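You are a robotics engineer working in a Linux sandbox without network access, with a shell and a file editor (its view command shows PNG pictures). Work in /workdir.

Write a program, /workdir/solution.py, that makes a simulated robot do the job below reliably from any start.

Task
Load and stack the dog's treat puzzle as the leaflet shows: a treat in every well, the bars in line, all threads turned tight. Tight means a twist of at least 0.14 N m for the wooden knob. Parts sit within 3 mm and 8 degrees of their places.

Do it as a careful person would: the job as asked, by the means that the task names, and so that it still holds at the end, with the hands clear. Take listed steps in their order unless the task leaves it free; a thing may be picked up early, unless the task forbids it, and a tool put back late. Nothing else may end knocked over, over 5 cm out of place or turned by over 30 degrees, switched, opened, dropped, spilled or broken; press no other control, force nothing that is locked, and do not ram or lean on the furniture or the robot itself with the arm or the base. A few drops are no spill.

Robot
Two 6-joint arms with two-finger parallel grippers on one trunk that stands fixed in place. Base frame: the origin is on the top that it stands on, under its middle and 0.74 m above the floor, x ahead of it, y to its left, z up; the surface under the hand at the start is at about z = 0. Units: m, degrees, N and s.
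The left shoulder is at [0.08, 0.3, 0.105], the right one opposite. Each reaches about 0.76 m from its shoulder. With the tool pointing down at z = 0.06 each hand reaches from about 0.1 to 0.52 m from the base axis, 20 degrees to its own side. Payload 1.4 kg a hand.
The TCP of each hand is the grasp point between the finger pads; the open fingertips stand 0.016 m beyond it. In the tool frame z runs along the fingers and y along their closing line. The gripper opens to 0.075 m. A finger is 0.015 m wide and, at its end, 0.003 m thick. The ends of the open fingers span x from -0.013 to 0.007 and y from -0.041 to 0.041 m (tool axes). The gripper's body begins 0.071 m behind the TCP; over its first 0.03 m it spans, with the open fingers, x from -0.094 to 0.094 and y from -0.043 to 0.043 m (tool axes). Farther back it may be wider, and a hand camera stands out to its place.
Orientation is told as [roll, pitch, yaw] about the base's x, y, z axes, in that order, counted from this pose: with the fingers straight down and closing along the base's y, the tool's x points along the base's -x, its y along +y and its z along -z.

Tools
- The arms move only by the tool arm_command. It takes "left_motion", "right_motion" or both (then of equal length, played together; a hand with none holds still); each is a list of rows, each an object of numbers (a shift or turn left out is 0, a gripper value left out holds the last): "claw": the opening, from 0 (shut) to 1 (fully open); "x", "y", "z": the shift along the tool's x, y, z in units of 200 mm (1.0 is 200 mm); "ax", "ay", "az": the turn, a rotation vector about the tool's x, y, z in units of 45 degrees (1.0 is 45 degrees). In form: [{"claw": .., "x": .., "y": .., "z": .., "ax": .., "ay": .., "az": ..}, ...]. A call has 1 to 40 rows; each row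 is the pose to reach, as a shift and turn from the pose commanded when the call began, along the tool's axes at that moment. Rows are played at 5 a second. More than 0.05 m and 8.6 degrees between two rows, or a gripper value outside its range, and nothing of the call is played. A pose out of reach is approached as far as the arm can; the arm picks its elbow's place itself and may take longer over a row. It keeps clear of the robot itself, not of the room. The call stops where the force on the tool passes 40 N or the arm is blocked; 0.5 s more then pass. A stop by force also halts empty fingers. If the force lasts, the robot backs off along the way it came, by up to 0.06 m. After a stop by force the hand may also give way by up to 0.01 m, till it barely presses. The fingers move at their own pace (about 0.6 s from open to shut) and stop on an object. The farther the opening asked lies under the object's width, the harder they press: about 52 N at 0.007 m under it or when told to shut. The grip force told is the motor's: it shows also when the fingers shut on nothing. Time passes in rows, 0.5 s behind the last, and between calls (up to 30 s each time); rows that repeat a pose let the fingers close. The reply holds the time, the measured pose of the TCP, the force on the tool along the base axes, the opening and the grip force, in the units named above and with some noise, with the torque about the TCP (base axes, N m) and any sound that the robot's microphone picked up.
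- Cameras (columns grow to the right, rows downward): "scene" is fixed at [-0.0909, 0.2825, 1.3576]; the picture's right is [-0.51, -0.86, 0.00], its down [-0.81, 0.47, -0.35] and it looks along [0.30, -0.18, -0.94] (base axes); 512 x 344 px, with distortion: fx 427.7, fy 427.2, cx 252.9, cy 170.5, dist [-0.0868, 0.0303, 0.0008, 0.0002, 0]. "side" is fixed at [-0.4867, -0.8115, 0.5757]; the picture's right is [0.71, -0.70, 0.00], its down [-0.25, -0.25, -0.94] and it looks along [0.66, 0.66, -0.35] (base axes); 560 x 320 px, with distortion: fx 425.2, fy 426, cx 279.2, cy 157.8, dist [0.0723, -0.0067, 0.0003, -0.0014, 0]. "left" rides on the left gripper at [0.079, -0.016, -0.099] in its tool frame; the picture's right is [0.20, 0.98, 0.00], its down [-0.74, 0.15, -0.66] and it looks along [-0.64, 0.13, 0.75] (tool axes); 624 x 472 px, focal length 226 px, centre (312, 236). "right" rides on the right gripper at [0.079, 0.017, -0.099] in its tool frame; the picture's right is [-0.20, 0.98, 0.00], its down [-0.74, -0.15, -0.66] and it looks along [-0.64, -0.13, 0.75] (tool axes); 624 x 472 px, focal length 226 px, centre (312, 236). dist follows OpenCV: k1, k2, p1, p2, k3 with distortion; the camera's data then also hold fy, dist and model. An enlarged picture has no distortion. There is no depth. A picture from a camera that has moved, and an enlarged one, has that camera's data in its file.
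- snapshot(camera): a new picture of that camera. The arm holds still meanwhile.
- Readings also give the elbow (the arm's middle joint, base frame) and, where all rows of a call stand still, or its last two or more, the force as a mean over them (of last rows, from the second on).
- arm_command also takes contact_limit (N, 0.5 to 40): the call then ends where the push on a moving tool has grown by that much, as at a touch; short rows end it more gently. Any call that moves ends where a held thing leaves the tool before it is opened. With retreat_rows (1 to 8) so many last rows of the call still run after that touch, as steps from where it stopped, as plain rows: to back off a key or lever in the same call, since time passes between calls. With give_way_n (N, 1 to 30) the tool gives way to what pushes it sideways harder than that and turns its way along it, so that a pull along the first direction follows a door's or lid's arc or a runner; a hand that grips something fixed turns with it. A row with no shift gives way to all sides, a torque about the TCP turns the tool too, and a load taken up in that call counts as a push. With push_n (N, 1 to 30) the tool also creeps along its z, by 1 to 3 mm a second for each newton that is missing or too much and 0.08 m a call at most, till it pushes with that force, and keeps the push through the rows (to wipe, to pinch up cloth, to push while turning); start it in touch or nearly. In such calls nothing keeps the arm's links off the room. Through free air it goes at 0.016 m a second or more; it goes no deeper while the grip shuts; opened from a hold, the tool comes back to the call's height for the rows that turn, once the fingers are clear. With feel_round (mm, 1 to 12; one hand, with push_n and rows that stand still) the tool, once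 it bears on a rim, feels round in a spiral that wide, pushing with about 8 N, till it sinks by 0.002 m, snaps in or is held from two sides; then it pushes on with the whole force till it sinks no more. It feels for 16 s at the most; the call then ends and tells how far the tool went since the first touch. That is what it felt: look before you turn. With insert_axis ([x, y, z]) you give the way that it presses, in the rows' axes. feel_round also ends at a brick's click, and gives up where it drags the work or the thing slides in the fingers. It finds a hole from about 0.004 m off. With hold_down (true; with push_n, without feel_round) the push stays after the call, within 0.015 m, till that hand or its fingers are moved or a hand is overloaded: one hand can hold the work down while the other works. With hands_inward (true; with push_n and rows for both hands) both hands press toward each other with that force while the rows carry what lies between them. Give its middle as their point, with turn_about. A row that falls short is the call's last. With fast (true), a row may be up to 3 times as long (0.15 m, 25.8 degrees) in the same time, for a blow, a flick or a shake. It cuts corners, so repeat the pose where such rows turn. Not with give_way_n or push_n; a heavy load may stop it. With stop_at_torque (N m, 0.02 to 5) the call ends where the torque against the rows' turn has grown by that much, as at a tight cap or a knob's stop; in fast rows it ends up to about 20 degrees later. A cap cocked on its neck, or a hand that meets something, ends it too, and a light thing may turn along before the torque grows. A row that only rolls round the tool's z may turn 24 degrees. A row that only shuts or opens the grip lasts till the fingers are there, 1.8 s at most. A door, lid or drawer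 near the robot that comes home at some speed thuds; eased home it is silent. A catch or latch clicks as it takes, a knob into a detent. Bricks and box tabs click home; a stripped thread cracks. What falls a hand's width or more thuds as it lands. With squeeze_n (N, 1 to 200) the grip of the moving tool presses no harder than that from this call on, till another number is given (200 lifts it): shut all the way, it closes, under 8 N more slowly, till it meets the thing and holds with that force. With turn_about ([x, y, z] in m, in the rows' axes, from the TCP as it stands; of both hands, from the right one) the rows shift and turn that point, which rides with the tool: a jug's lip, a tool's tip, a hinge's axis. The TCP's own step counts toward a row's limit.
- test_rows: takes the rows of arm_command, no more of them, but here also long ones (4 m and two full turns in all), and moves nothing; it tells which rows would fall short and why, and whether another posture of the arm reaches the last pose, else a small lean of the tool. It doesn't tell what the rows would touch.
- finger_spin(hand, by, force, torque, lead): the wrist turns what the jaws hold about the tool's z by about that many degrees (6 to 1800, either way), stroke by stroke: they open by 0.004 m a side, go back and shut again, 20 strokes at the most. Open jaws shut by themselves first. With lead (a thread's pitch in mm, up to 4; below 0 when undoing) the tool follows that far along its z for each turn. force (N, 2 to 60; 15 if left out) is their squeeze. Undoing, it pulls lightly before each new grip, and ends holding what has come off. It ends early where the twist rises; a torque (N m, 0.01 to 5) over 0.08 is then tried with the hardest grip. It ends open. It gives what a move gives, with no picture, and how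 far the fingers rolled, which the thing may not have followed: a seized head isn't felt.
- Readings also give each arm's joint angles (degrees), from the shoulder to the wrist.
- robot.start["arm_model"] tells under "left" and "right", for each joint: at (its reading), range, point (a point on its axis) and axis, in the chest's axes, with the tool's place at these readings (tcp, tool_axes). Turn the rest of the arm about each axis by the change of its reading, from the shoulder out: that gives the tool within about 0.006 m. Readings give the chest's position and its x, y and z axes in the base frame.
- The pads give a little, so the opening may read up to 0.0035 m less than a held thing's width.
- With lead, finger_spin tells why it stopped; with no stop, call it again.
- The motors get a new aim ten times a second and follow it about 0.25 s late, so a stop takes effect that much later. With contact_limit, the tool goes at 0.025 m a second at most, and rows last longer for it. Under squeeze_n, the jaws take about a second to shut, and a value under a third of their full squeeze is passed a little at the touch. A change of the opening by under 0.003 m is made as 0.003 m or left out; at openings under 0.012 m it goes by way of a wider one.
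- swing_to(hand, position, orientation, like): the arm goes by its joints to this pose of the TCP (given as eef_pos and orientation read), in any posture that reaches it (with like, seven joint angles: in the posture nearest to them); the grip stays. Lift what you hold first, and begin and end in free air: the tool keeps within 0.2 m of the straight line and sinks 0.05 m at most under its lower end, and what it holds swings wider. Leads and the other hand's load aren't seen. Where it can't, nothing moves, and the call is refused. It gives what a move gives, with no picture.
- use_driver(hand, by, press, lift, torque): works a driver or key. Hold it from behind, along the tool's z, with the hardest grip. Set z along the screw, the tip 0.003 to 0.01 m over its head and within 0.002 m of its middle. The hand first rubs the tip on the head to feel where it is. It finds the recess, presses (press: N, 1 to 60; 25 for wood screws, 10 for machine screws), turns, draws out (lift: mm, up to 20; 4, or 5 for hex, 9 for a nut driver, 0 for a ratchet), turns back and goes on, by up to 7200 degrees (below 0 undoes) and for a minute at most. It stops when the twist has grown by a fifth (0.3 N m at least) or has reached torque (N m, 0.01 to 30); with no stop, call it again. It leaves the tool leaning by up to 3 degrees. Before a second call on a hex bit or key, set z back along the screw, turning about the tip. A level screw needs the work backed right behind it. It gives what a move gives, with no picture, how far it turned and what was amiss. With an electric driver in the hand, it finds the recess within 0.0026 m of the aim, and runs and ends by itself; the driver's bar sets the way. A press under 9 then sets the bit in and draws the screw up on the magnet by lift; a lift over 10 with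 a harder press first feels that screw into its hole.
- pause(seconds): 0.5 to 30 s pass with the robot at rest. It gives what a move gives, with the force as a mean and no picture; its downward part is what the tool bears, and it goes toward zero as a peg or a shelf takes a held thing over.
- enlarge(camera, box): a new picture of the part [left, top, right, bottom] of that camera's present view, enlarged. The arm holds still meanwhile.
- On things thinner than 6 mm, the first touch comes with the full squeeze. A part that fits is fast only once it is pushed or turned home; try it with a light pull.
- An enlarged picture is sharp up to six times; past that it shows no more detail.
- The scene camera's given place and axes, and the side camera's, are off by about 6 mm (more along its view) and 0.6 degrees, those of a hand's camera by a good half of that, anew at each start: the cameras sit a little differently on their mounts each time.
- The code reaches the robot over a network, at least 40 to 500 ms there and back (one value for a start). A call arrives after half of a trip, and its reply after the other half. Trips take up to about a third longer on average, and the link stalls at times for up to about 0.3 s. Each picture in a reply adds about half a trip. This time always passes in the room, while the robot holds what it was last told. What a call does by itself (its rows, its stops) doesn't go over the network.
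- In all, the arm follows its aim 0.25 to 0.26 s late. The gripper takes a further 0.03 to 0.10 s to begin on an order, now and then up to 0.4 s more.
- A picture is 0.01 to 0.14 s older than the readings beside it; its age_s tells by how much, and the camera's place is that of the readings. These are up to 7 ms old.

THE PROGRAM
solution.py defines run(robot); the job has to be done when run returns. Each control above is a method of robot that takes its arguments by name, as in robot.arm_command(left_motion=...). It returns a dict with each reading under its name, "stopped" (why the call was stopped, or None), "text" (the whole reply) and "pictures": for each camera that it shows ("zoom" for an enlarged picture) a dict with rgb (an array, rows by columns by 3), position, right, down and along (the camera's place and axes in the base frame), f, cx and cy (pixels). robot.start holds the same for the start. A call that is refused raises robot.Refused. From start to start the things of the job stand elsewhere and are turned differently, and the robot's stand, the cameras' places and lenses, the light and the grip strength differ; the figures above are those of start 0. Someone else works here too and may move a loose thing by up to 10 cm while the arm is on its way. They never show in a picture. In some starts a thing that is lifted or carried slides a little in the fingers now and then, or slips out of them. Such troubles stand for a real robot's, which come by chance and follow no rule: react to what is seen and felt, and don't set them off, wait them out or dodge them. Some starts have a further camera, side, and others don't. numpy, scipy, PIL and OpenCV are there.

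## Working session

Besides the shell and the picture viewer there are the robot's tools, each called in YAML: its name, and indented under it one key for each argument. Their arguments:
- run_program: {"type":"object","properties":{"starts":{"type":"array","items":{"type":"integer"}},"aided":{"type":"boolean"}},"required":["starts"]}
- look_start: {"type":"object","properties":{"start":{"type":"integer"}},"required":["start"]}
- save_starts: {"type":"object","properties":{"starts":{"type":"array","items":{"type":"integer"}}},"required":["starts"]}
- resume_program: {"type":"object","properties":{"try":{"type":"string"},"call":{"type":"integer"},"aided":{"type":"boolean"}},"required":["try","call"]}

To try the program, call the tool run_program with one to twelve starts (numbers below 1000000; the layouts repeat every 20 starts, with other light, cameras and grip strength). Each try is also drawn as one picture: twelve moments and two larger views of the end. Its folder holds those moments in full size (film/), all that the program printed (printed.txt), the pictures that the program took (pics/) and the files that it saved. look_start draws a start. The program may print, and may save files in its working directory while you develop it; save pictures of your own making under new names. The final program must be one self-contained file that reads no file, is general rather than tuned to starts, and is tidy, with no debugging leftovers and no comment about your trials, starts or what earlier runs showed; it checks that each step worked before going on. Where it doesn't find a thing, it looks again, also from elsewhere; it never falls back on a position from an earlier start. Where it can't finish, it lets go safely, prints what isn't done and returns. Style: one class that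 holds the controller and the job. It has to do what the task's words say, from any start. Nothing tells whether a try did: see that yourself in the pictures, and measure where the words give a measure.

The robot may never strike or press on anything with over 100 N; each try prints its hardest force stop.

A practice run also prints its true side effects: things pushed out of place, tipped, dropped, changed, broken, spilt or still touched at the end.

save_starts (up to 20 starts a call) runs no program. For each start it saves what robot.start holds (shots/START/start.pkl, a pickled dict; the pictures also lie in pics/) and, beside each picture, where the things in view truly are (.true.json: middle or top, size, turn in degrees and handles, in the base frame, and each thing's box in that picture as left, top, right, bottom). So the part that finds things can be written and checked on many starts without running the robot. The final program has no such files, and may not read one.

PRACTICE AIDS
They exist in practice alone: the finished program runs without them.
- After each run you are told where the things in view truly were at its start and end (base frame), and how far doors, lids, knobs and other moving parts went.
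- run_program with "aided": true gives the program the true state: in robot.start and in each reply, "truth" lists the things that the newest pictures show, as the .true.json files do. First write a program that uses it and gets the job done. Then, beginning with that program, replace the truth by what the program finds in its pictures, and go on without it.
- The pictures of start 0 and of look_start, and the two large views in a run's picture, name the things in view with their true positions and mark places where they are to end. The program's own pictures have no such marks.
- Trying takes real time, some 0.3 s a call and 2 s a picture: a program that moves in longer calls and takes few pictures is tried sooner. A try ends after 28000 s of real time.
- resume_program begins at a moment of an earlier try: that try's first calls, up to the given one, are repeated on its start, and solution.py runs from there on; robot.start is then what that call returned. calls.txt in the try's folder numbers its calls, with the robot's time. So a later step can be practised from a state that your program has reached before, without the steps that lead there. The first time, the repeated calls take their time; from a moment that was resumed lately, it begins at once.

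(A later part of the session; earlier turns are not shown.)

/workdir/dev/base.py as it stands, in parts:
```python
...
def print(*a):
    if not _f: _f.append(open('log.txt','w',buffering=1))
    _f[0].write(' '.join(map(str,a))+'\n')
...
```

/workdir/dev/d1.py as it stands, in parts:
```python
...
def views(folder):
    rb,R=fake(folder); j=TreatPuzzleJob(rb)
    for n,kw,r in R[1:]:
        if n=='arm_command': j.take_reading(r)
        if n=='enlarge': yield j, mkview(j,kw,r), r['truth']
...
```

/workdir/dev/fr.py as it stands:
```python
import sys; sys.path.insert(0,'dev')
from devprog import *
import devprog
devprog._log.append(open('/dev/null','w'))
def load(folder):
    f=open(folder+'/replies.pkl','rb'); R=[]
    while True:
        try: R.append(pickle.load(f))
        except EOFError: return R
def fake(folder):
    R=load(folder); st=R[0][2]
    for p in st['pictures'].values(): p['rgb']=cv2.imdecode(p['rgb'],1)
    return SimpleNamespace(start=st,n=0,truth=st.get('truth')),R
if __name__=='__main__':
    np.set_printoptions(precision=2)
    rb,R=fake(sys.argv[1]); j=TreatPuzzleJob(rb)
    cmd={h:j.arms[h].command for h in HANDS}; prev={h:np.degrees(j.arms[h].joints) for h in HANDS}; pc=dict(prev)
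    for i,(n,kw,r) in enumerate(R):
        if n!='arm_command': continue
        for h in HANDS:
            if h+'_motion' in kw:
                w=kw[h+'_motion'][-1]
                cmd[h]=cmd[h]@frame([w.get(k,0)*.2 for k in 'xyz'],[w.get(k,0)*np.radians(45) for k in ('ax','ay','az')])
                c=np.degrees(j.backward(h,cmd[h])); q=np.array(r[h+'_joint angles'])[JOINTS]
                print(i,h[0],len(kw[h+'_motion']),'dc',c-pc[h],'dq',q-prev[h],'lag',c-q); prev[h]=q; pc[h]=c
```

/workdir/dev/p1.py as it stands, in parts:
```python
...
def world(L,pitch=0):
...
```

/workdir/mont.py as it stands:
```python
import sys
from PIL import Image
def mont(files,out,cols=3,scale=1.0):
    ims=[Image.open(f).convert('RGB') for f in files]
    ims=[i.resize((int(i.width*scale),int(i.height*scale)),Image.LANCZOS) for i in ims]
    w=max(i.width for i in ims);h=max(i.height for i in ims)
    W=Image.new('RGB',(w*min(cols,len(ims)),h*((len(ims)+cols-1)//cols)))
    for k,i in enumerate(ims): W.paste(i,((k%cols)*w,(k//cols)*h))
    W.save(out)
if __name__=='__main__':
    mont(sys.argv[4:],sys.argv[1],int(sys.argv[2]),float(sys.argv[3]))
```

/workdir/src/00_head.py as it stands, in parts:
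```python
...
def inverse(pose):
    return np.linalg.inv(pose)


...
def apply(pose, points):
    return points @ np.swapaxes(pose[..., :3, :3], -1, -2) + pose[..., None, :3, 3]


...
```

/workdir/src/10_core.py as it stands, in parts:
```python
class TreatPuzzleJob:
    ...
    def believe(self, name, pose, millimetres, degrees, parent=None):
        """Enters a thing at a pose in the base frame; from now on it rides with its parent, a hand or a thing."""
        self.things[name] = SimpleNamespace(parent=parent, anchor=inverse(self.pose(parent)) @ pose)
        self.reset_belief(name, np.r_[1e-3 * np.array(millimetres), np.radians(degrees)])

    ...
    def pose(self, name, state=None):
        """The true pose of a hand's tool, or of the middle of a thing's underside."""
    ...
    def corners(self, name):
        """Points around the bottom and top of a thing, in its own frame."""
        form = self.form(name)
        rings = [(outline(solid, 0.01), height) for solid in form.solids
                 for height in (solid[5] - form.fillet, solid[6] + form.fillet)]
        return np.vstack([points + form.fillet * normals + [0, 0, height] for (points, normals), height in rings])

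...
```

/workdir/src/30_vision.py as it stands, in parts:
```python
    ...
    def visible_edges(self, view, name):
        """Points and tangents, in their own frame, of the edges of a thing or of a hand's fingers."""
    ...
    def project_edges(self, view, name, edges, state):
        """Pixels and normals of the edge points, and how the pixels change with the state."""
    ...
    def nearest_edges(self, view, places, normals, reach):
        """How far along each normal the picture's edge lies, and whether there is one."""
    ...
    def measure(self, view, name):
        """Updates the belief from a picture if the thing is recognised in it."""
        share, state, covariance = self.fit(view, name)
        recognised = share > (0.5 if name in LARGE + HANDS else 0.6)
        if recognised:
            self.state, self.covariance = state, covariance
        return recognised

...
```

run_program:
  starts: [0,13,14,5]
  aided: true

```text
start 0: the program ran to its end; ended at 1029 s after 411 calls; force stops 0; side effects: none; picture: runs/019_start0/film.png
truly, at the start (base frame, m): treat puzzle base middle [0.418, 0.101, 0.049], turned 71.0 degrees; beige dog treat middle [0.438, -0.123, 0.011], turned 59.0 degrees; beige dog treat middle [0.284, -0.226, 0.011], turned 173.0 degrees; blue treat bar middle [0.38, 0.38, 0.015], turned -90.0 degrees; brown dog treat middle [0.342, -0.178, 0.011], turned -154.0 degrees; brown dog treat middle [0.303, -0.294, 0.007], turned 94.0 degrees; yellow treat bar middle [0.465, 0.38, 0.015], turned -90.0 degrees; green dog treat middle [0.348, -0.129, 0.011], turned -95.0 degrees; green dog treat middle [0.37, -0.26, 0.011], turned 173.0 degrees; red cover bar middle [0.295, 0.38, 0.011], turned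 -90.0 degrees; wooden knob middle [0.452, -0.175, 0.02], turned 90.0 degrees; puzzle parts tray middle [0.38, 0.38, 0.007], turned -90.0 degrees; dog treat tray middle [0.37, -0.175, 0.007], turned -90.0 degrees; leaflet middle [0.642, 0.096, 0.133], turned -90.0 degrees
truly, at the end (base frame, m): treat puzzle base middle [0.418, 0.101, 0.049], turned 71.0 degrees; beige dog treat middle [0.438, 0.165, 0.018], turned 71.0 degrees; beige dog treat middle [0.395, 0.037, 0.018], turned -109.0 degrees; blue treat bar middle [0.418, 0.101, 0.039], turned 71.0 degrees; brown dog treat middle [0.395, 0.035, 0.04], turned -110.0 degrees; brown dog treat middle [0.44, 0.167, 0.04], turned 72.0 degrees; yellow treat bar middle [0.418, 0.101, 0.061], turned 71.0 degrees; green dog treat middle [0.442, 0.165, 0.062], turned 70.0 degrees; red cover bar middle [0.419, 0.101, 0.079], turned -109.0 degrees; wooden knob middle [0.418, 0.101, 0.103], turned 111.0 degrees; puzzle parts tray middle [0.38, 0.38, 0.007], turned -90.0 degrees
Setback: the right arm was stopped (stopped in row 6 (right hand): the held thing left the tool; the commanded pose is now the measured one)
Setback: the red bar catches on the post
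The puzzle is loaded and tight.

start 13: the program ran to its end; ended at 917 s after 352 calls; force stops 0; side effects: none; picture: runs/019_start13/film.png
truly, at the start (base frame, m): treat puzzle base middle [0.403, -0.006, 0.049], turned -106.0 degrees; beige dog treat middle [0.41, -0.205, 0.011], turned -64.0 degrees; beige dog treat middle [0.296, -0.321, 0.011], turned -95.0 degrees; blue treat bar middle [0.38, 0.28, 0.015], turned -90.0 degrees; brown dog treat middle [0.275, -0.228, 0.011], turned 126.0 degrees; brown dog treat middle [0.348, -0.325, 0.011], turned -86.0 degrees; yellow treat bar middle [0.465, 0.28, 0.015], turned -90.0 degrees; green dog treat middle [0.348, -0.229, 0.011], turned -95.0 degrees; green dog treat middle [0.424, -0.351, 0.011], turned 14.0 degrees; red cover bar middle [0.295, 0.28, 0.011], turned -90.0 degrees; wooden knob middle [0.452, -0.275, 0.02], turned 90.0 degrees; puzzle parts tray middle [0.38, 0.28, 0.007], turned -90.0 degrees; dog treat tray middle [0.37, -0.275, 0.007], turned -90.0 degrees; leaflet middle [0.623, -0.086, 0.133], turned -91.0 degrees
truly, at the end (base frame, m): treat puzzle base middle [0.403, -0.006, 0.049], turned -106.0 degrees; beige dog treat middle [0.422, 0.058, 0.018], turned 73.0 degrees; beige dog treat middle [0.383, -0.072, 0.018], turned -106.0 degrees; blue treat bar middle [0.403, -0.006, 0.039], turned -106.0 degrees; brown dog treat middle [0.383, -0.072, 0.04], turned -110.0 degrees; brown dog treat middle [0.422, 0.06, 0.04], turned 75.0 degrees; yellow treat bar middle [0.403, -0.006, 0.061], turned -106.0 degrees; green dog treat middle [0.42, 0.06, 0.062], turned -105.0 degrees; green dog treat middle [0.383, -0.071, 0.062], turned 72.0 degrees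; red cover bar middle [0.403, -0.006, 0.079], turned -106.0 degrees; wooden knob middle [0.403, -0.006, 0.103], turned 118.0 degrees; dog treat tray middle [0.37, -0.275, 0.007], turned -90.0 degrees
Setback: the puzzle isn't where it was
Setback: the brown treat 2 isn't where it should be
Setback: the knob doesn't go down into its place
The puzzle is loaded and tight.

start 14: the program ran to its end; ended at 1025 s after 378 calls; force stops 0; side effects: none; picture: runs/019_start14/film.png
truly, at the start (base frame, m): treat puzzle base middle [0.326, -0.008, 0.049], turned 68.0 degrees; beige dog treat middle [0.403, -0.251, 0.011], turned 0.0 degrees; beige dog treat middle [0.276, -0.359, 0.011], turned 4.0 degrees; blue treat bar middle [0.38, 0.28, 0.015], turned -90.0 degrees; brown dog treat middle [0.37, -0.202, 0.011], turned 134.0 degrees; brown dog treat middle [0.387, -0.346, 0.011], turned -168.0 degrees; yellow treat bar middle [0.465, 0.28, 0.015], turned -90.0 degrees; green dog treat middle [0.303, -0.278, 0.011], turned 129.0 degrees; green dog treat middle [0.281, -0.205, 0.011], turned 163.0 degrees; red cover bar middle [0.295, 0.28, 0.011], turned -90.0 degrees; wooden knob middle [0.452, -0.275, 0.02], turned 90.0 degrees; puzzle parts tray middle [0.38, 0.28, 0.007], turned -90.0 degrees; dog treat tray middle [0.37, -0.275, 0.007], turned -90.0 degrees; perch tray middle [0.3, 0.42, -0.188], turned -90.0 degrees; leaflet middle [0.63, -0.01, 0.133], turned -90.0 degrees; ice pop stand middle [0.595, 0.43, -0.171], turned -90.0 degrees
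truly, at the end (base frame, m): treat puzzle base middle [0.326, -0.008, 0.049], turned 68.0 degrees; beige dog treat middle [0.349, 0.054, 0.018], turned 69.0 degrees; beige dog treat middle [0.3, -0.071, 0.018], turned 69.0 degrees; blue treat bar middle [0.325, -0.008, 0.039], turned 69.0 degrees; brown dog treat middle [0.349, 0.055, 0.04], turned -111.0 degrees; brown dog treat middle [0.3, -0.072, 0.04], turned -112.0 degrees; yellow treat bar middle [0.325, -0.008, 0.061], turned 69.0 degrees; green dog treat middle [0.299, -0.073, 0.062], turned -112.0 degrees; green dog treat middle [0.349, 0.055, 0.062], turned -111.0 degrees; red cover bar middle [0.326, -0.009, 0.079], turned -112.0 degrees; wooden knob middle [0.326, -0.008, 0.103], turned 131.0 degrees; puzzle parts tray middle [0.38, 0.28, 0.007], turned -90.0 degrees; perch tray middle [0.3, 0.42, -0.188], turned -90.0 degrees
Setback: the beige treat 2 isn't in the fingers
Setback: the brown treat 1 isn't where it should be
Setback: the brown treat 2 isn't where it should be
Setback: the green treat 2 isn't where it should be
Setback: the green treat 1 isn't where it should be
Setback: the knob isn't where it should be
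Setback: the knob doesn't go down into its place
The puzzle is loaded and tight.

start 5: the program ran to its end; ended at 324 s after 129 calls; force stops 0; side effects: none; picture: runs/019_start5/film.png
truly, at the start (base frame, m): treat puzzle base middle [0.324, 0.09, 0.049], turned -24.0 degrees; beige dog treat middle [0.382, -0.107, 0.011], turned 12.0 degrees; beige dog treat middle [0.236, -0.233, 0.011], turned 155.0 degrees; blue treat bar middle [0.33, 0.38, 0.015], turned -90.0 degrees; brown dog treat middle [0.327, -0.242, 0.011], turned -159.0 degrees; brown dog treat middle [0.302, -0.167, 0.011], turned 81.0 degrees; yellow treat bar middle [0.415, 0.38, 0.015], turned -90.0 degrees; green dog treat middle [0.319, -0.076, 0.011], turned -164.0 degrees; green dog treat middle [0.259, -0.145, 0.011], turned -7.0 degrees; red cover bar middle [0.245, 0.38, 0.011], turned -90.0 degrees; wooden knob middle [0.398, -0.166, 0.02], turned 85.0 degrees; puzzle parts tray middle [0.33, 0.38, 0.007], turned -90.0 degrees; dog treat tray middle [0.316, -0.159, 0.007], turned -95.0 degrees; leaflet middle [0.58, 0.09, 0.133], turned -90.0 degrees
truly, at the end (base frame, m): treat puzzle base middle [0.324, 0.09, 0.049], turned -24.0 degrees; beige dog treat middle [0.382, -0.107, 0.011], turned 12.0 degrees; beige dog treat middle [0.236, -0.233, 0.011], turned 155.0 degrees; blue treat bar middle [0.33, 0.38, 0.015], turned -90.0 degrees; brown dog treat middle [0.327, -0.242, 0.011], turned -159.0 degrees; brown dog treat middle [0.302, -0.167, 0.011], turned 81.0 degrees; yellow treat bar middle [0.415, 0.38, 0.015], turned -90.0 degrees; green dog treat middle [0.319, -0.076, 0.011], turned -164.0 degrees; green dog treat middle [0.259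, -0.145, 0.011], turned -7.0 degrees; red cover bar middle [0.245, 0.38, 0.011], turned -90.0 degrees; wooden knob middle [0.398, -0.166, 0.02], turned 85.0 degrees; puzzle parts tray middle [0.33, 0.38, 0.007], turned -90.0 degrees
Setback: the right hand's camera doesn't see what the scene camera saw
Setback: the right hand's camera doesn't see what the scene camera saw
Setback: the right hand's camera doesn't see what the scene camera saw
Setback: the right hand's camera doesn't see what the scene camera saw
Setback: the right hand's camera doesn't see what the scene camera saw
Setback: the right hand's camera doesn't see what the scene camera saw
Not done: placing a beige treat, placing a beige treat, placing a blue bar, placing a brown treat, placing a brown treat, placing a yellow bar, placing a green treat, placing a green treat, placing a red bar, placing a knob, tightening.
```

```bash
cd /workdir; for s in 0 13 14; do echo "--- $s"; W=170 ./L 019_start$s/../019_start$s "^= " ; done; echo; W=170 ./L 019_start5 "see [0-9]+ [rl]" 1 16
```

```text
--- 0
= TROUBLE the right arm was stopped (stopped in row 6 (right hand): the held thing left the tool; the commanded pose is now the measured one) @ 52 ['fill', 'pick', 'move'
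= seated beige treat 2 [2. -0.1 0.4] @ 96
= seated beige treat 1 [0.6 0. 0.5] @ 116
= seated blue bar [0.8 0.2 0. ] @ 139
= seated brown treat 1 [0.9 -0. 1.1] @ 157
= seated brown treat 2 [1.9 -0.1 1.6] @ 191
= seated yellow bar [0.5 0. 0. ] @ 217
= seated green treat 2 [0.2 -0.1 0.1] @ 240
= seated green treat 1 [2. 0.1 0.3] @ 276
= TROUBLE the red bar catches on the post @ 291 ['fill', 'place']
= seated red bar [0.5 0. 0.1] @ 325
= seated knob [0.5 8.3 0.2] @ 346
= twist 0.28 tilt 1 left
= knob [0.1 -0.4]
--- 13
= seated beige treat 1 [1.2 -0.1 0.8] @ 46
= seated beige treat 2 [1.6 -0. 0.1] @ 63
= TROUBLE the puzzle isn't where it was @ 73 ['fill', 'place']
= seated blue bar [0.8 0.1 0.1] @ 109
= seated brown treat 1 [1.4 0. 1.6] @ 128
= TROUBLE the brown treat 2 isn't where it should be @ 132 ['fill', 'pick', 'approach', 'lose']
= seated brown treat 2 [0.4 -0.1 3.4] @ 157
= seated yellow bar [0.7 0.1 0.1] @ 179
= seated green treat 1 [1.8 -0.1 0.6] @ 204
= seated green treat 2 [0.6 -0.1 1. ] @ 221
= seated red bar [0.6 0.1 0. ] @ 244
= TROUBLE the knob doesn't go down into its place @ 258 ['fill', 'place', 'land']
= seated knob [0.1 7.8 0. ] @ 288
= twist 0.36 tilt 9 right
= knob [0.3 0.5]
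--- 14
= seated beige treat 1 [1.6 -0.1 0.6] @ 39
= TROUBLE the beige treat 2 isn't in the fingers @ 46 ['fill', 'place', 'check_grip']
= seated beige treat 2 [0.6 0. 0.5] @ 76
= seated blue bar [0.9 0. 0.1] @ 100
= TROUBLE the brown treat 1 isn't where it should be @ 105 ['fill', 'pick', 'approach', 'lose']
= TROUBLE the brown treat 2 isn't where it should be @ 117 ['fill', 'pick', 'approach', 'lose']
= seated brown treat 1 [0.5 -0. 0.3] @ 142
= seated brown treat 2 [0.3 -0.1 0.9] @ 160
= seated yellow bar [0.4 0.1 0.1] @ 180
= TROUBLE the green treat 2 isn't where it should be @ 185 ['fill', 'pick', 'approach', 'lose']
= TROUBLE the green treat 1 isn't where it should be @ 196 ['fill', 'pick', 'approach', 'lose']
= seated green treat 1 [1.7 -0.1 0.4] @ 219
= seated green treat 2 [0.9 -0. 0.4] @ 236
= seated red bar [1. -0.2 0. ] @ 254
= TROUBLE the knob isn't where it should be @ 259 ['fill', 'pick', 'approach', 'lose']
= TROUBLE the knob doesn't go down into its place @ 278 ['fill', 'place', 'land']
= seated knob [0.3 7.8 0.3] @ 311
= twist 0.43 tilt 1 right
= knob [0.2 -0.1]

 see 13 l base 278 q=0.74 [315.2 91.6 -0. ] [0. 155.3] moved [20.5 -15.6 -4.3] vs truth [-8.8 1.6 0.5] yaw -0.7 tilt 0
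 see 14 l left 86 q=0.98 [284.5 132.9 133.9] [177.3 140.7] moved [-3.5 -0.9 -5.5] 
 see 16 l blue bar 226 q=0.98 [322.8 382.9 4.6] [1.3 89.9] moved [-0.9 5.4 -7.5] vs truth [-7.2 2.6 0.6] yaw -0.1 tilt 0
 see 16 l yellow bar 208 q=0.96 [408.2 382.3 6.2] [1.2 89.7] moved [3.3 4. -4.5] vs truth [-6.9 2.1 2.2] yaw -0.3 tilt 0
 see 16 l red bar 103 q=1.00 [238.1 381.3 4. ] [0. 90.1] moved [-0.5 1.6 0.7] vs truth [-6.9 1.3 0. ] yaw 0.1 tilt 0
 see 19 r base 310 q=0.79 [318.2 88.9 0.1] [0. 156.] moved [-0.5 -12.6 1.3] vs truth [-5.8 -1.1 0.6] yaw -0.0 tilt 0
 see 20 r right 86 q=0.95 [291.8 43.1 126.1] [168.4 -123.4] moved [-4.3 -2.7 0.8] 
 see 22 r treat tray 74 q=0.43 [317.6 -135.2 -0. ] [0. 174.2] moved [-13.6 1.2 -2.4] vs truth [1.6 23.8 -0. ] yaw 89.2 tilt 0
 see 34 l base 276 q=0.86 [316.3 91.8 -0. ] [0. 155.3] moved [20.4 -15.7 -5. ] vs truth [-7.7 1.8 0.5] yaw -0.7 tilt 0
 see 35 l left 86 q=0.99 [288.1 133.9 133.5] [177.4 140.7] moved [-3.3 -0.8 -5.4] 
 see 37 l blue bar 205 q=0.95 [323.8 379.3 4. ] [0. 89.8] moved [-3.3 2.8 -1.9] vs truth [-6.2 -0.7 -0. ] yaw -0.2 tilt 0
 see 37 l yellow bar 179 q=0.97 [408.4 379.6 4. ] [0. 89.7] moved [1.2 0.3 0.4] vs truth [-6.6 -0.5 0. ] yaw -0.3 tilt 0
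 see 37 l red bar 100 q=1.00 [238.1 379.1 3.9] [0. 90.] moved [0.1 -0.9 -0.6] vs truth [-6.9 -0.9 -0.1] yaw 0.0 tilt 0
 see 40 r base 312 q=0.78 [319. 88.4 0.1] [0.1 156. ] moved [-1.6 -12. 1.2] vs truth [-5. -1.7 0.6] yaw -0.0 tilt 0
 see 41 r right 86 q=0.98 [294.2 42.7 128.2] [168. -123.6] moved [-4.3 -2.7 0.9] 
 see 43 r treat tray 73 q=0.44 [318.1 -137.8 -0. ] [0.1 174.3] moved [-13.1 0.6 -2.4] vs truth [2.1 21.2 -0. ] yaw 89.3 tilt 0
```

```bash
cd /workdir && python3 - <<'E'
import json,glob,collections
S=collections.defaultdict(set)
for L in range(20):
    for f in glob.glob(f'shots/{L}/pics/*.true.json'):
        for t in json.load(open(f))['things']:
            if t['centre'][2]>0: S[t['name'],tuple(t['size'])].add(L)
for k in sorted(S): print(k,sorted(S[k]) if len(S[k])<10 else len(S[k]))
E
cat > L <<'E'
#!/bin/bash
# L folder pattern [from] [to]
d=/workdir/runs/${1/_/_start}; [ -d $d ] || d=$(ls -d /workdir/runs/$1* | head -1)
grep -E "${2:-.}" $d/log.txt | sed 's/  */ /g; s/\[ /[/g' | cut -c1-${W:-150} | sed -n "${3:-1},${4:-70}p"
E
cat > A <<'E'
#!/bin/bash
# A run from to : log lines between calls
d=/workdir/runs/${1/_/_start}
awk -v a=$2 -v b=$3 '{ if ($1=="mv"||$1=="see"||$1=="grip"||$1=="!!") n=$2; if (n>=a && n<=b) print }' $d/log.txt | sed 's/  */ /g; s/\[ /[/g' | cut -c1-${W:-135}
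E
chmod +x A; ./A 019_0 44 54; echo; ./A 019_0 284 291; echo; ./A 019_13 71 73; ./A 019_13 129 132;  ./A 019_13 252 258
```

```text
('beige dog treat', (0.035, 0.02, 0.013)) 20
('blue treat bar', (0.2, 0.056, 0.022)) 20
('brown dog treat', (0.035, 0.02, 0.013)) 20
('dog treat tray', (0.2, 0.24, 0.014)) 20
('green dog treat', (0.035, 0.02, 0.013)) 20
('leaflet', (0.42, 0.193, 0.265)) 20
('puzzle parts tray', (0.25, 0.27, 0.014)) 20
('red cover bar', (0.2, 0.056, 0.014)) 20
('treat puzzle base', (0.24, 0.11, 0.099)) 20
('wooden knob', (0.036, 0.036, 0.032)) 20
('yellow treat bar', (0.2, 0.056, 0.022)) 20
 mv 45 r 8 [315.4 -308.5 53.9] err [-0.5 -0.5 1. ] [0.3 -0. -0.4] F [-2.9, -0.8, -0.4] op 0.0749
 see 46 r brown treat 2 81 q=0.92 [308. -295. 0.2] [0. 93.7] moved [-1.5 -3. 1.2] vs truth [5. -1. -0.3] yaw -0.3 tilt 0
== checkpoint s0 call 46
 plan beige treat 1 0.29 right ease 0.99 turn 0/0 tilt 20 op 0.032 left ease 0.80 turn 0/0 tilt 15 op 0.022 0.2s
 plan beige treat 2 0.29 right ease 0.99 turn 0/0 tilt 20 op 0.032 left ease 0.80 turn 0/0 tilt 15 op 0.022 0.1s
> pick beige treat 1 @ 46 t 86.2
 plan beige treat 1 0.29 right ease 0.99 turn 0/0 tilt 20 op 0.032 left ease 0.80 turn 0/0 tilt 15 op 0.022 0.1s
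> approach beige treat 1 @ 46 t 86.2
 mv 47 r 6 [284.6 -227.7 56.2] err [0.9 0.1 0.1] [-0.2 0. 0.2] F [2.4, 0.1, 0.9] op 0.0317
 see 48 r beige treat 1 81 q=0.94 [288.9 -227.3 5. ] [0. 172.3] moved [2.2 0.6 0.2] vs truth [4.9 -1.3 0.5] yaw -0.7 tilt 0
 see 48 r treat tray 19 q=0.00 [376.1 -178.1 -0.4] [0.2 -0.3] moved [0. 0. 0.] vs truth [6.1 -3.1 -0.4] yaw 89.7 tilt 0
> take beige treat 1 @ 48 t 89.2
 mv 49 r 3 [286.3 -227. 46.1] err [-0. -0.6 -0.4] [-0.1 0. -0.1] F [0.2, 0.6, 1.3] op 0.0317
 mv 50 r 5 [286.3 -227. 26.1] err [-0.7 -0.3 -0.1] [-0. 0.3 -0. ] F [0.2, 0.0, 1.9] op 0.0317
 grip 51 r 0 -> 0.016 17.0
 !! 52 arm_command {'stopped': 'stopped in row 6 (right hand): the held thing left the tool; the commanded pose is now the measured one
 mv 52 r 5 [285.2 -226.6 49.4] err [0.2 0.2 -1.1] [-0. -0. 0.1] F [1.4, 1.2, -1.7] op 0.0045
= TROUBLE the right arm was stopped (stopped in row 6 (right hand): the held thing left the tool; the commanded pose is now the measure
== checkpoint w call 52
> let_go @ 52 t 97.4
 grip 53 r 0.0145 -> 0.0141 0.0
> survey @ 53 t 99.1
 mv 54 r 18 [42.4 -522. 163.6] err [-0.1 1.1 -1.4] [-0. -0.1 0.1] F [1.5, 1.6, -2.6] op 0.0141

 mv 285 l 40 [368.8 121.1 129.8] err [-3.5 1.1 -1.2] [0.5 0.7 -0.2] F [1.4, -1.3, 1.4] op 0.055
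 see 286 l red bar 86 q=0.57 [364.9 122.4 105.9] [1.9 -109.8] moved [0.7 2.3 -1.9] vs truth [-0.2 -14.8 -2.1] yaw 0.2 tilt 1
 see 287 l base 43 q=0.65 [422.7 99.8 0.1] [0.2 70.9] moved [-0. 0.3 -0.2] vs truth [4.8 -1.2 0.6] yaw -0.1 tilt 0
 see 287 l yellow bar 102 q=0.87 [422.5 99.4 50.2] [0.1 -109.2] moved [-0.1 0.1 0.1] vs truth [4.5 -1.6 0.2] yaw -0.2 tilt 0
 mv 288 l 8 [423.6 100.5 127.8] err [-1.9 1.5 -1.6] [0.4 0.2 -0.1] F [-4.8, 1.2, -2.8] op 0.055
 mv 289 l 1 [423.7 100.4 126.3] err [1. -0.1 -0.1] [0. -0.3 0.1] F [3.2, -1.2, 1.1] op 0.055
 mv 290 l 6 T [423.7 100.4 111.8] err [-0.5 0.7 7.5] [-0.3 -0.9 -0. ] F [4.6, -1.9, 4.6] op 0.055
 mv 291 l 5 [423.7 100.4 131.8] err [-1.3 1. -2.5] [0.2 0.1 -0. ] F [-3.4, 1.7, -2.7] op 0.055
= TROUBLE the red bar catches on the post @ 291 ['fill', 'place']
== checkpoint w call 291
> let_go @ 291 t 600.1
> put_down left @ 291 t 600.1

 mv 71 l 18 [348.1 17.7 128.6] err [-2.1 0.8 -0.7] [0.3 0.2 -0.1] F [4.0, -1.4, 0.5] op 0.0558
 see 72 l blue bar 194 q=0.84 [344.3 13.1 108.7] [0.5 73.9] moved [-0. 0. 0.6] vs truth [-0.6 2. 0.7] yaw -0.1 tilt 1
 see 73 l base 94 q=0.45 [403. -4.2 -0. ] [0. 73.9] moved [0.6 -0.4 0.1] vs truth [0.1 1.8 0.5] yaw -0.1 tilt 0
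= TROUBLE the puzzle isn't where it was @ 73 ['fill', 'place']
== checkpoint w call 73
> let_go @ 73 t 160.5
> put_down left @ 73 t 160.5
 mv 129 r 19 [273.8 -226.6 55.4] err [-0.7 -0.2 -1.4] [-0.3 0.3 -0.2] F [1.5, 1.1, 0.9] op 0.0257
 see 130 r brown treat 2 83 q=0.00 [274.4 -227.4 4. ] [0. 126.5] moved [0. 0. 0.] vs truth [-55.6 79.6 -0.5] yaw 1.5 tilt 0
 see 130 r treat tray 22 q=0.95 [370.5 -274.5 0.1] [0. 0.2] moved [3.6 0.6 1.5] vs truth [0.5 0.5 0.1] yaw -89.8 tilt 0
 mv 131 r 15 [286.8 -241.6 58. ] err [1.5 0. 1.7] [-0.1 -0.3 -0.2] F [-2.4, 0.2, -0.9] op 0.0745
 see 132 r brown treat 2 94 q=0.00 [275. -227.5 4. ] [0. 126.6] moved [0. 0. 0.] vs truth [-55. 79.5 -0.5] yaw 1.6 tilt 0
= TROUBLE the brown treat 2 isn't where it should be @ 132 ['fill', 'pick', 'approach', 'lose']
== checkpoint w call 132
> let_go @ 132 t 288.8
> survey @ 132 t 288.8
 mv 252 r 19 [373.8 19.5 133. ] err [-0.2 -0.1 0.2] [0.2 -0. -0.3] F [3.9, 2.3, 0.8] op 0.0345
 see 253 r knob 51 q=0.78 [376.7 22.7 110.9] [0.2 43.6] moved [-0.4 -0.2 1.8] vs truth [-0.2 1.6 0.9] yaw 79.6 tilt 0
 see 254 r base 112 q=0.76 [403.2 -3.8 -0.1] [0.1 73.9] moved [-0.2 0.5 0.3] vs truth [0.2 2.1 0.4] yaw -0.1 tilt 0
 see 254 r red bar 81 q=0.85 [402.8 -4.3 72. ] [0.3 73.9] moved [0.1 0. 0. ] vs truth [-0.1 1.7 -0. ] yaw -0.1 tilt 0
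 mv 255 r 6 [400. -7.1 127.4] err [-1.3 0.3 -1.7] [-0. 0.2 0.2] F [-2.4, -1.2, 0.2] op 0.0345
 mv 256 r 1 [400. -7.1 125.8] err [0.2 0.2 0.3] [0.1 -0. -0.1] F [0.3, 0.7, 0.5] op 0.0345
> land right base @ 256 t 553.1
 mv 257 r 8 T [400. -7.1 113.8] err [-0.4 0.4 6.6] [0.4 -0.6 0.1] F [4.0, 2.3, 2.5] op 0.0345
 mv 258 r 4 [399.6 -6.7 139.5] err [0.3 0.1 0.1] [-0.1 -0. 0.1] F [-4.9, -3.2, -2.0] op 0.0345
= TROUBLE the knob doesn't go down into its place @ 258 ['fill', 'place', 'land']
== checkpoint w call 258
> let_go @ 258 t 557.5
> put_down right @ 258 t 557.5
```

```bash
cd /workdir && ./A 019_14 39 47 | grep -v "^[>=]"; W=140 ./L 019_14 "enter|plan beige|see.*tray" | tail -22; python3 mont.py view/m.png 3 0.6 runs/019_start14/fits/{041,104}.jpg runs/019_start13/fits/073.jpg runs/019_start5/fits/{004,022}.jpg runs/019_start0/fits/048.jpg
```

```text
 see 39 r beige treat 1 71 q=0.82 [343.7 54.3 11.1] [0.1 69.3] moved [-0.8 0.2 0.2] vs truth [-5.3 0.3 -0.4] yaw 0.3 tilt 0
 see 39 r base 174 q=0.84 [319.8 -8.6 0.1] [0.1 68.8] moved [1. 0.4 0.3] vs truth [-6.1 -0.5 0.6] yaw 0.8 tilt 0
 plan beige treat 2 -0.29 right ease -0.31 turn 0/0 tilt 20 op 0.032 0.1s
 plan beige treat 2 -0.29 right ease -0.31 turn 0/0 tilt 20 op 0.032 0.1s
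 mv 40 r 16 [268.4 -352.6 55.3] err [0. -0.6 0.6] [-0.2 0. 0.2] F [2.8, -1.0, 1.1] op 0.0317
 see 41 r beige treat 2 75 q=0.88 [273.3 -353.4 3.8] [0. 3.9] moved [3. 0.1 -2.5] vs truth [-2.7 5.6 -0.7] yaw -0.1 tilt 0
 see 41 r treat tray 22 q=1.00 [365.4 -269. 0.2] [0.1 0.4] moved [2.5 0.1 0.8] vs truth [-4.6 6. 0.2] yaw -89.6 tilt 0
 mv 42 r 4 [268.5 -354.1 44.8] err [-0.6 -0.3 -1.1] [-0.2 0.4 -0.2] F [0.0, 0.7, 1.4] op 0.0317
 mv 43 r 5 [268.5 -354.1 24.8] err [-0.2 -0.4 0.9] [0.1 0.1 -0.1] F [0.4, 1.0, 1.4] op 0.0317
 grip 44 r 0 -> 0.0197 16.0
 mv 45 r 5 [269.1 -355.1 49.5] err [-2.2 0.4 -2.9] [0.2 0.8 -0.2] F [0.3, -0.5, -3.5] op 0.0199
 mv 46 r 16 [273.6 -64.8 64.2] err [-0.5 0.7 0.7] [0.4 0. 0. ] F [-1.8, -2.7, -0.4] op 0.0
 grip 47 r 0.01 -> 0.0101 0.0
 enter brown treat 2 scene 0.93 [351.9 -165.2 5. ] [0. 140.]vs truth [-5.1 2.8 0.5] yaw -3.0 tilt 0
 see 127 r treat tray 14 q=0.00 [361.9 -237.8 0.1] [0.1 8.6] moved [0. 0. 0.] vs truth [-5.1 2.2 0.1] yaw 89.6 tilt 0
 see 144 r treat tray 16 q=0.00 [361.9 -237.8 0.1] [0.1 8.7] moved [0. 0. 0.] vs truth [-5.1 2.2 0.1] yaw 89.7 tilt 0
 see 163 l parts tray 35 q=0.94 [375.9 283.7 -1. ] [0.4 -0.1] moved [-0.8 -1.8 -0.1] vs truth [-4.1 3.7 -1. ] yaw 89.9 tilt 0
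 see 183 r treat tray 18 q=0.00 [361.9 -238.2 0.1] [0.1 8.6] moved [0. 0. 0.] vs truth [-5.1 1.8 0.1] yaw 89.6 tilt 0
 see 187 s treat tray 96 q=0.97 [361.9 -238.2 0.1] [0.2 8.6] moved [-0. 0.1 0.1] 
 see 188 s parts tray 110 q=0.63 [376.1 283.8 -1. ] [0.4 -0.1] moved [0.4 0.1 0. ] vs truth [-3.9 3.9 -1. ] yaw 89.9 tilt 0
 enter green treat 2 scene 0.87 [263.5 -180.3 5. ] [0. 170.]vs truth [-5.5 1.7 0.5] yaw -1.0 tilt 0
 see 198 s treat tray 96 q=0.97 [361.8 -238.2 0.2] [0.2 8.6] moved [-0. 0. 0.1] 
 see 199 s parts tray 110 q=0.63 [376.1 283.8 -1. ] [0.4 -0.1] moved [-0. -0. 0.] vs truth [-3.9 3.8 -1. ] yaw 89.9 tilt 0
 enter green treat 1 scene 0.87 [296.2 -248.1 4.5] [2.6 140. ]vs truth [-5.8 1.6 0. ] yaw 1.0 tilt 0
 see 221 r treat tray 30 q=1.00 [361.6 -238.2 0.2] [0.2 8.6] moved [0.8 1.7 0.3] vs truth [-5.4 1.8 0.2] yaw 89.6 tilt 0
 see 239 l parts tray 32 q=0.81 [376.1 283.4 -1. ] [0.4 -0.1] moved [0.5 -0.8 -0.1] vs truth [-3.9 3.4 -1. ] yaw 89.9 tilt 0
 see 257 r treat tray 19 q=0.00 [361.5 -238.4 0.2] [0.2 8.6] moved [0. 0. 0.] vs truth [-5.5 1.6 0.2] yaw 89.6 tilt 0
 see 261 s treat tray 96 q=0.97 [361.5 -238.4 0.3] [0.2 8.6] moved [-0. 0. 0.1] 
 see 262 s parts tray 110 q=0.70 [375.8 283.4 -1. ] [0.4 -0.1] moved [-0.2 0. -0. ] vs truth [-4.2 3.5 -1. ] yaw 89.9 tilt 0
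 enter knob scene 0.81 [445. -224.1 5. ] [0. 0.]vs truth [-6. 2.9 1. ] yaw 82.0 tilt 0
 see 267 r treat tray 16 q=0.00 [361.5 -238.3 0.3] [0.3 8.6] moved [0. 0. 0.] vs truth [-5.5 1.7 0.3] yaw 89.6 tilt 0
 see 288 s treat tray 96 q=0.97 [361.5 -238.2 0.3] [0.3 8.6] moved [-0. 0. 0.1] 
 see 289 s parts tray 110 q=0.70 [375.8 283.6 -1. ] [0.4 -0.1] moved [0.1 0. -0. ] vs truth [-4.2 3.6 -1. ] yaw 89.9 tilt 0
 see 293 r treat tray 15 q=0.00 [361.4 -238.2 0.3] [0.3 8.6] moved [0. 0. 0.] vs truth [-5.6 1.8 0.3] yaw 89.6 tilt 0
 see 297 r treat tray 16 q=0.00 [361.4 -237.9 0.3] [0.3 8.6] moved [0. 0. 0.] vs truth [-5.6 2.1 0.3] yaw 89.6 tilt 0Traceback (most recent call last):
  File "/workdir/mont.py", line 11, in <module>
    mont(sys.argv[4:],sys.argv[1],int(sys.argv[2]),float(sys.argv[3]))
    ~~~~^^^^^^^^^^^^^^^^^^^^^^^^^^^^^^^^^^^^^^^^^^^^^^^^^^^^^^^^^^^^^^
  File "/workdir/mont.py", line 4, in mont
    ims=[Image.open(f).convert('RGB') for f in files]
         ~~~~~~~~~~^^^
    fp = builtins.open(filename, "rb")
FileNotFoundError: [Errno 2] No such file or directory: 'runs/019_start14/fits/104.jpg'
```

View /workdir/view/m.png

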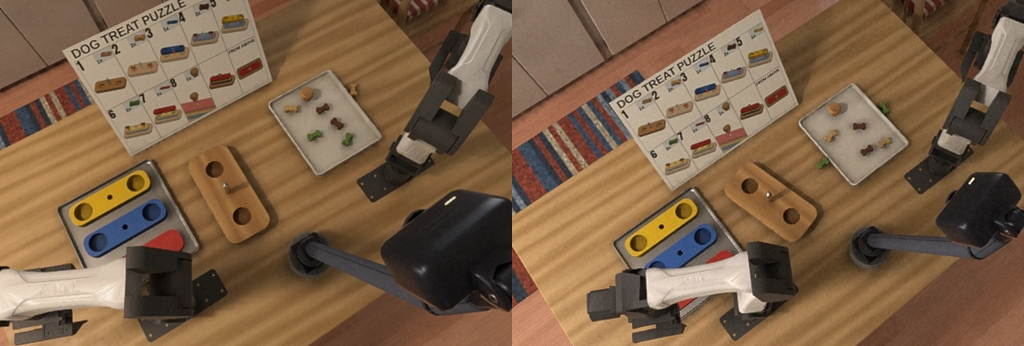

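```bash
cd /workdir && python3 mont.py view/m.png 2 0.95 runs/019_start14/fits/041.jpg runs/019_start13/fits/073.jpg runs/019_start5/fits/{004,022}.jpg; ./L 019_5 "enter|see [0-9] s" 1 8
```

```text
 enter treat tray scene 1.10 [300. -152. 0.] [0. 176.]
 see 4 s treat tray 96 q=0.93 [317. -155.9 -0. ] [0. 175.1] moved [4.5 -2.5 -13.9] 
 enter parts tray scene 1.08 [308. 380. 0.] [0. 0.]vs truth [-22. 0. 0.] yaw -90.0 tilt 0
 see 5 s parts tray 110 q=0.79 [319.9 413.5 -0.1] [0. 0.3] moved [17.5 11.8 -12.9] vs truth [-10.1 33.5 -0.1] yaw -89.7 tilt 0
 enter base scene 1.14 [306. 94. 0.] [0. 156.]vs truth [-18. 4. 0.5] yaw 0.0 tilt 0
 see 6 s base 342 q=0.20 [310.9 92.6 0. ] [0. 156.7] moved [4.5 -1.2 0.1] vs truth [-13.1 2.7 0.5] yaw 0.7 tilt 0
 enter blue bar scene 1.25 [311.5 380.7 9.2] [3.2 90. ]vs truth [-18.5 1.3 5.1] yaw 0.0 tilt 0
 see 7 s blue bar 230 q=0.37 [321.7 391.6 9.1] [7.3 91.5] moved [10. 11.9 0. ] vs truth [-9.1 10.5 5. ] yaw 1.5 tilt 0
```

View /workdir/view/m.png

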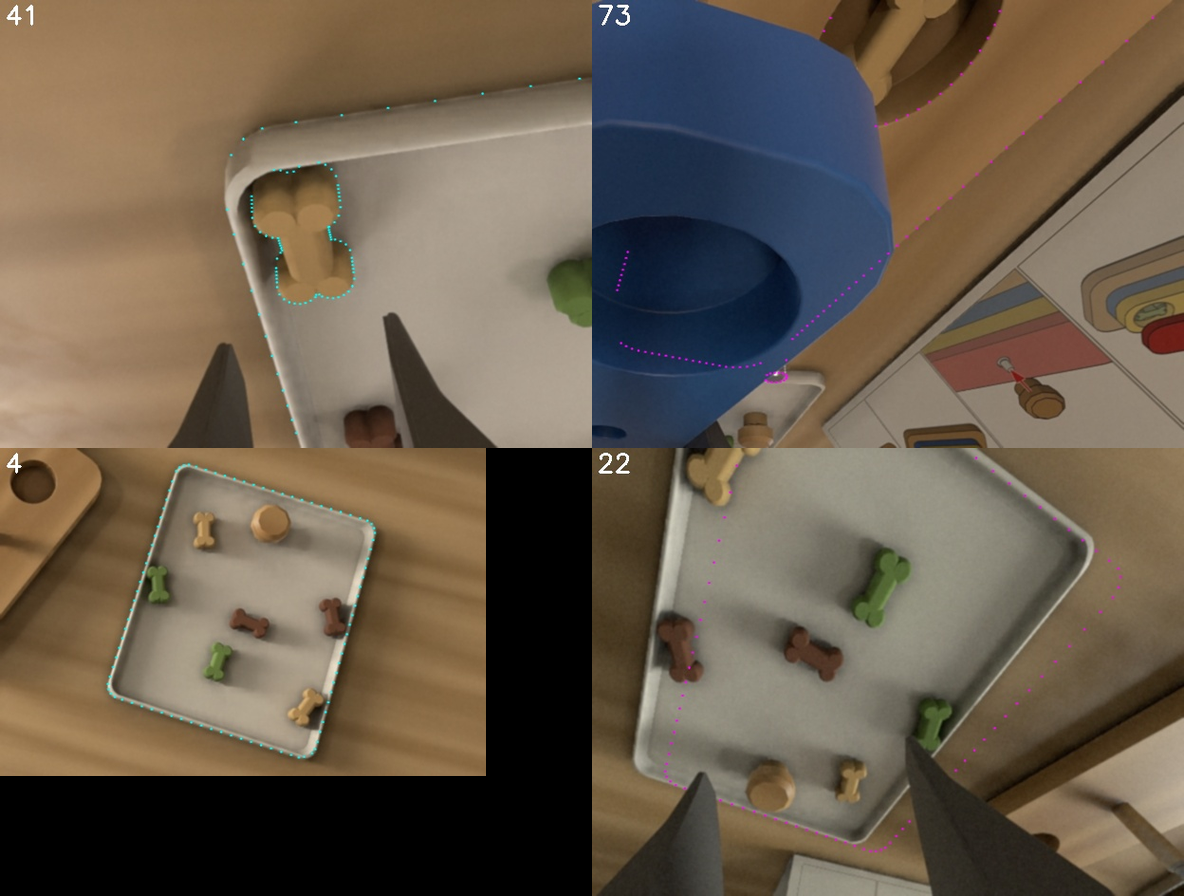

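```bash
cd /workdir && export OMP_NUM_THREADS=1 OPENBLAS_NUM_THREADS=1; cat > dev/t1.py <<'E'
from d1 import *
from p1 import world
np.set_printoptions(precision=1)
ins,outs=[],[]
for L in range(20):
    j=world(L)
    for n in j.things:
        if n[-1].isdigit():
            P=apply(inverse(j.pose('treat tray'))@j.pose(n),j.corners(n)); d=np.maximum(abs(P[:,0])-.12,abs(P[:,1])-.1)
            (ins if d.mean()<0 else outs).append(abs(d).min()*1e3*(1 if d.min()*d.max()>0 else -1))
print('inside',np.sort(ins)[:12],'outside',np.sort(outs))
for folder in sorted(glob.glob('runs/018*'))[:6]:
    V=[(j,v,T) for j,v,T in views(folder) if v.camera=='scene'][1:]; j=world(int(folder[14:])%20); j.mounts=V[0][0].mounts
    for n in j.things: j.believe(n,j.pose(n),[.3,.3,.1],[.05,.05,.3])
    for _,v,_ in V:
        for n in j.things:
            if 'tray' not in n: j.measure(v,n)
    out=folder[9:]
    for n in ('treat tray','parts tray'):
        G=[]
        for _,v,_ in V:
            E=j.visible_edges(v,n)
            if len(E)<3: continue
            p,nm,_=j.project_edges(v,n,E,j.state); g,f=j.nearest_edges(v,p,nm,4)
            o=np.cross(E[:,1],[0,0,1]); E2=E.copy(); E2[:,0]+=.001*o; s=np.sum((j.project_edges(v,n,E2,j.state)[0]-p)*nm,1)
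            G+=list(np.c_[o[:,:2],g/s,E[:,0,2]*1e3][f])
        G=np.array(G); out+=' | '+' '.join('%s'%np.median(G[G[:,:2]@d>.99,2:],0) for d in ([1,0],[-1,0],[0,1],[0,-1]))
    print(out)
E
python3 dev/t1.py 2>&1 | grep -v -i warn
```

```text
inside [2.9 3.2 3.2 3.4 3.7 3.8 4.4 4.9 5.4 5.8 5.8 5.8] outside [ 0.1  0.7  0.8  1.4  1.9  2.3  2.5  2.6  2.6  4.   4.   4.1  4.6  5.8  6.6  7.8  8.6 11.9 18.4 43.7]
start0 | [ 0.2 13.7] [-0.5  1.9] [-0.8  1.9] [-0.3 13.7] | [-2.1 13.7] [-3.3  1.9] [-1.8 13.6] [-0.9 13.5]
start1 | [ 0.  13.7] [-0.2  1.9] [-0.9  1.8] [ 0.  13.7] | [-2.1 13.7] [-2.   1.9] [-0.4 13.6] [-1.6 13.5]
start10 | [ 0.  13.7] [-2.2  1.9] [ 0.  13.5] [-1.1 13.6] | [-2.2 13.7] [-2.7  1.9] [-1.  13.7] [-0.9  1.8]
start12 | [ 0.2 13.7] [-0.4  1.9] [-0.9  1.8] [-0.5 13.8] | [-2.3 13.7] [-2.5  1.9] [-1.3 13.6] [-0.9 13.5]
start19 | [ 0.2 13.7] [-3.   1.9] [-0.9  1.9] [ 0.  13.7] | [-2.4 13.7] [2.1 1.9] [-1.3 13.6] [-1.2  2. ]
start28 | [ 0.  13.7] [-0.4  1.9] [-0.9  1.9] [ 0.  13.7] | [-2.3 13.7] [-0.5  1.9] [-1.6 13.6] [-0.9  2. ]
```

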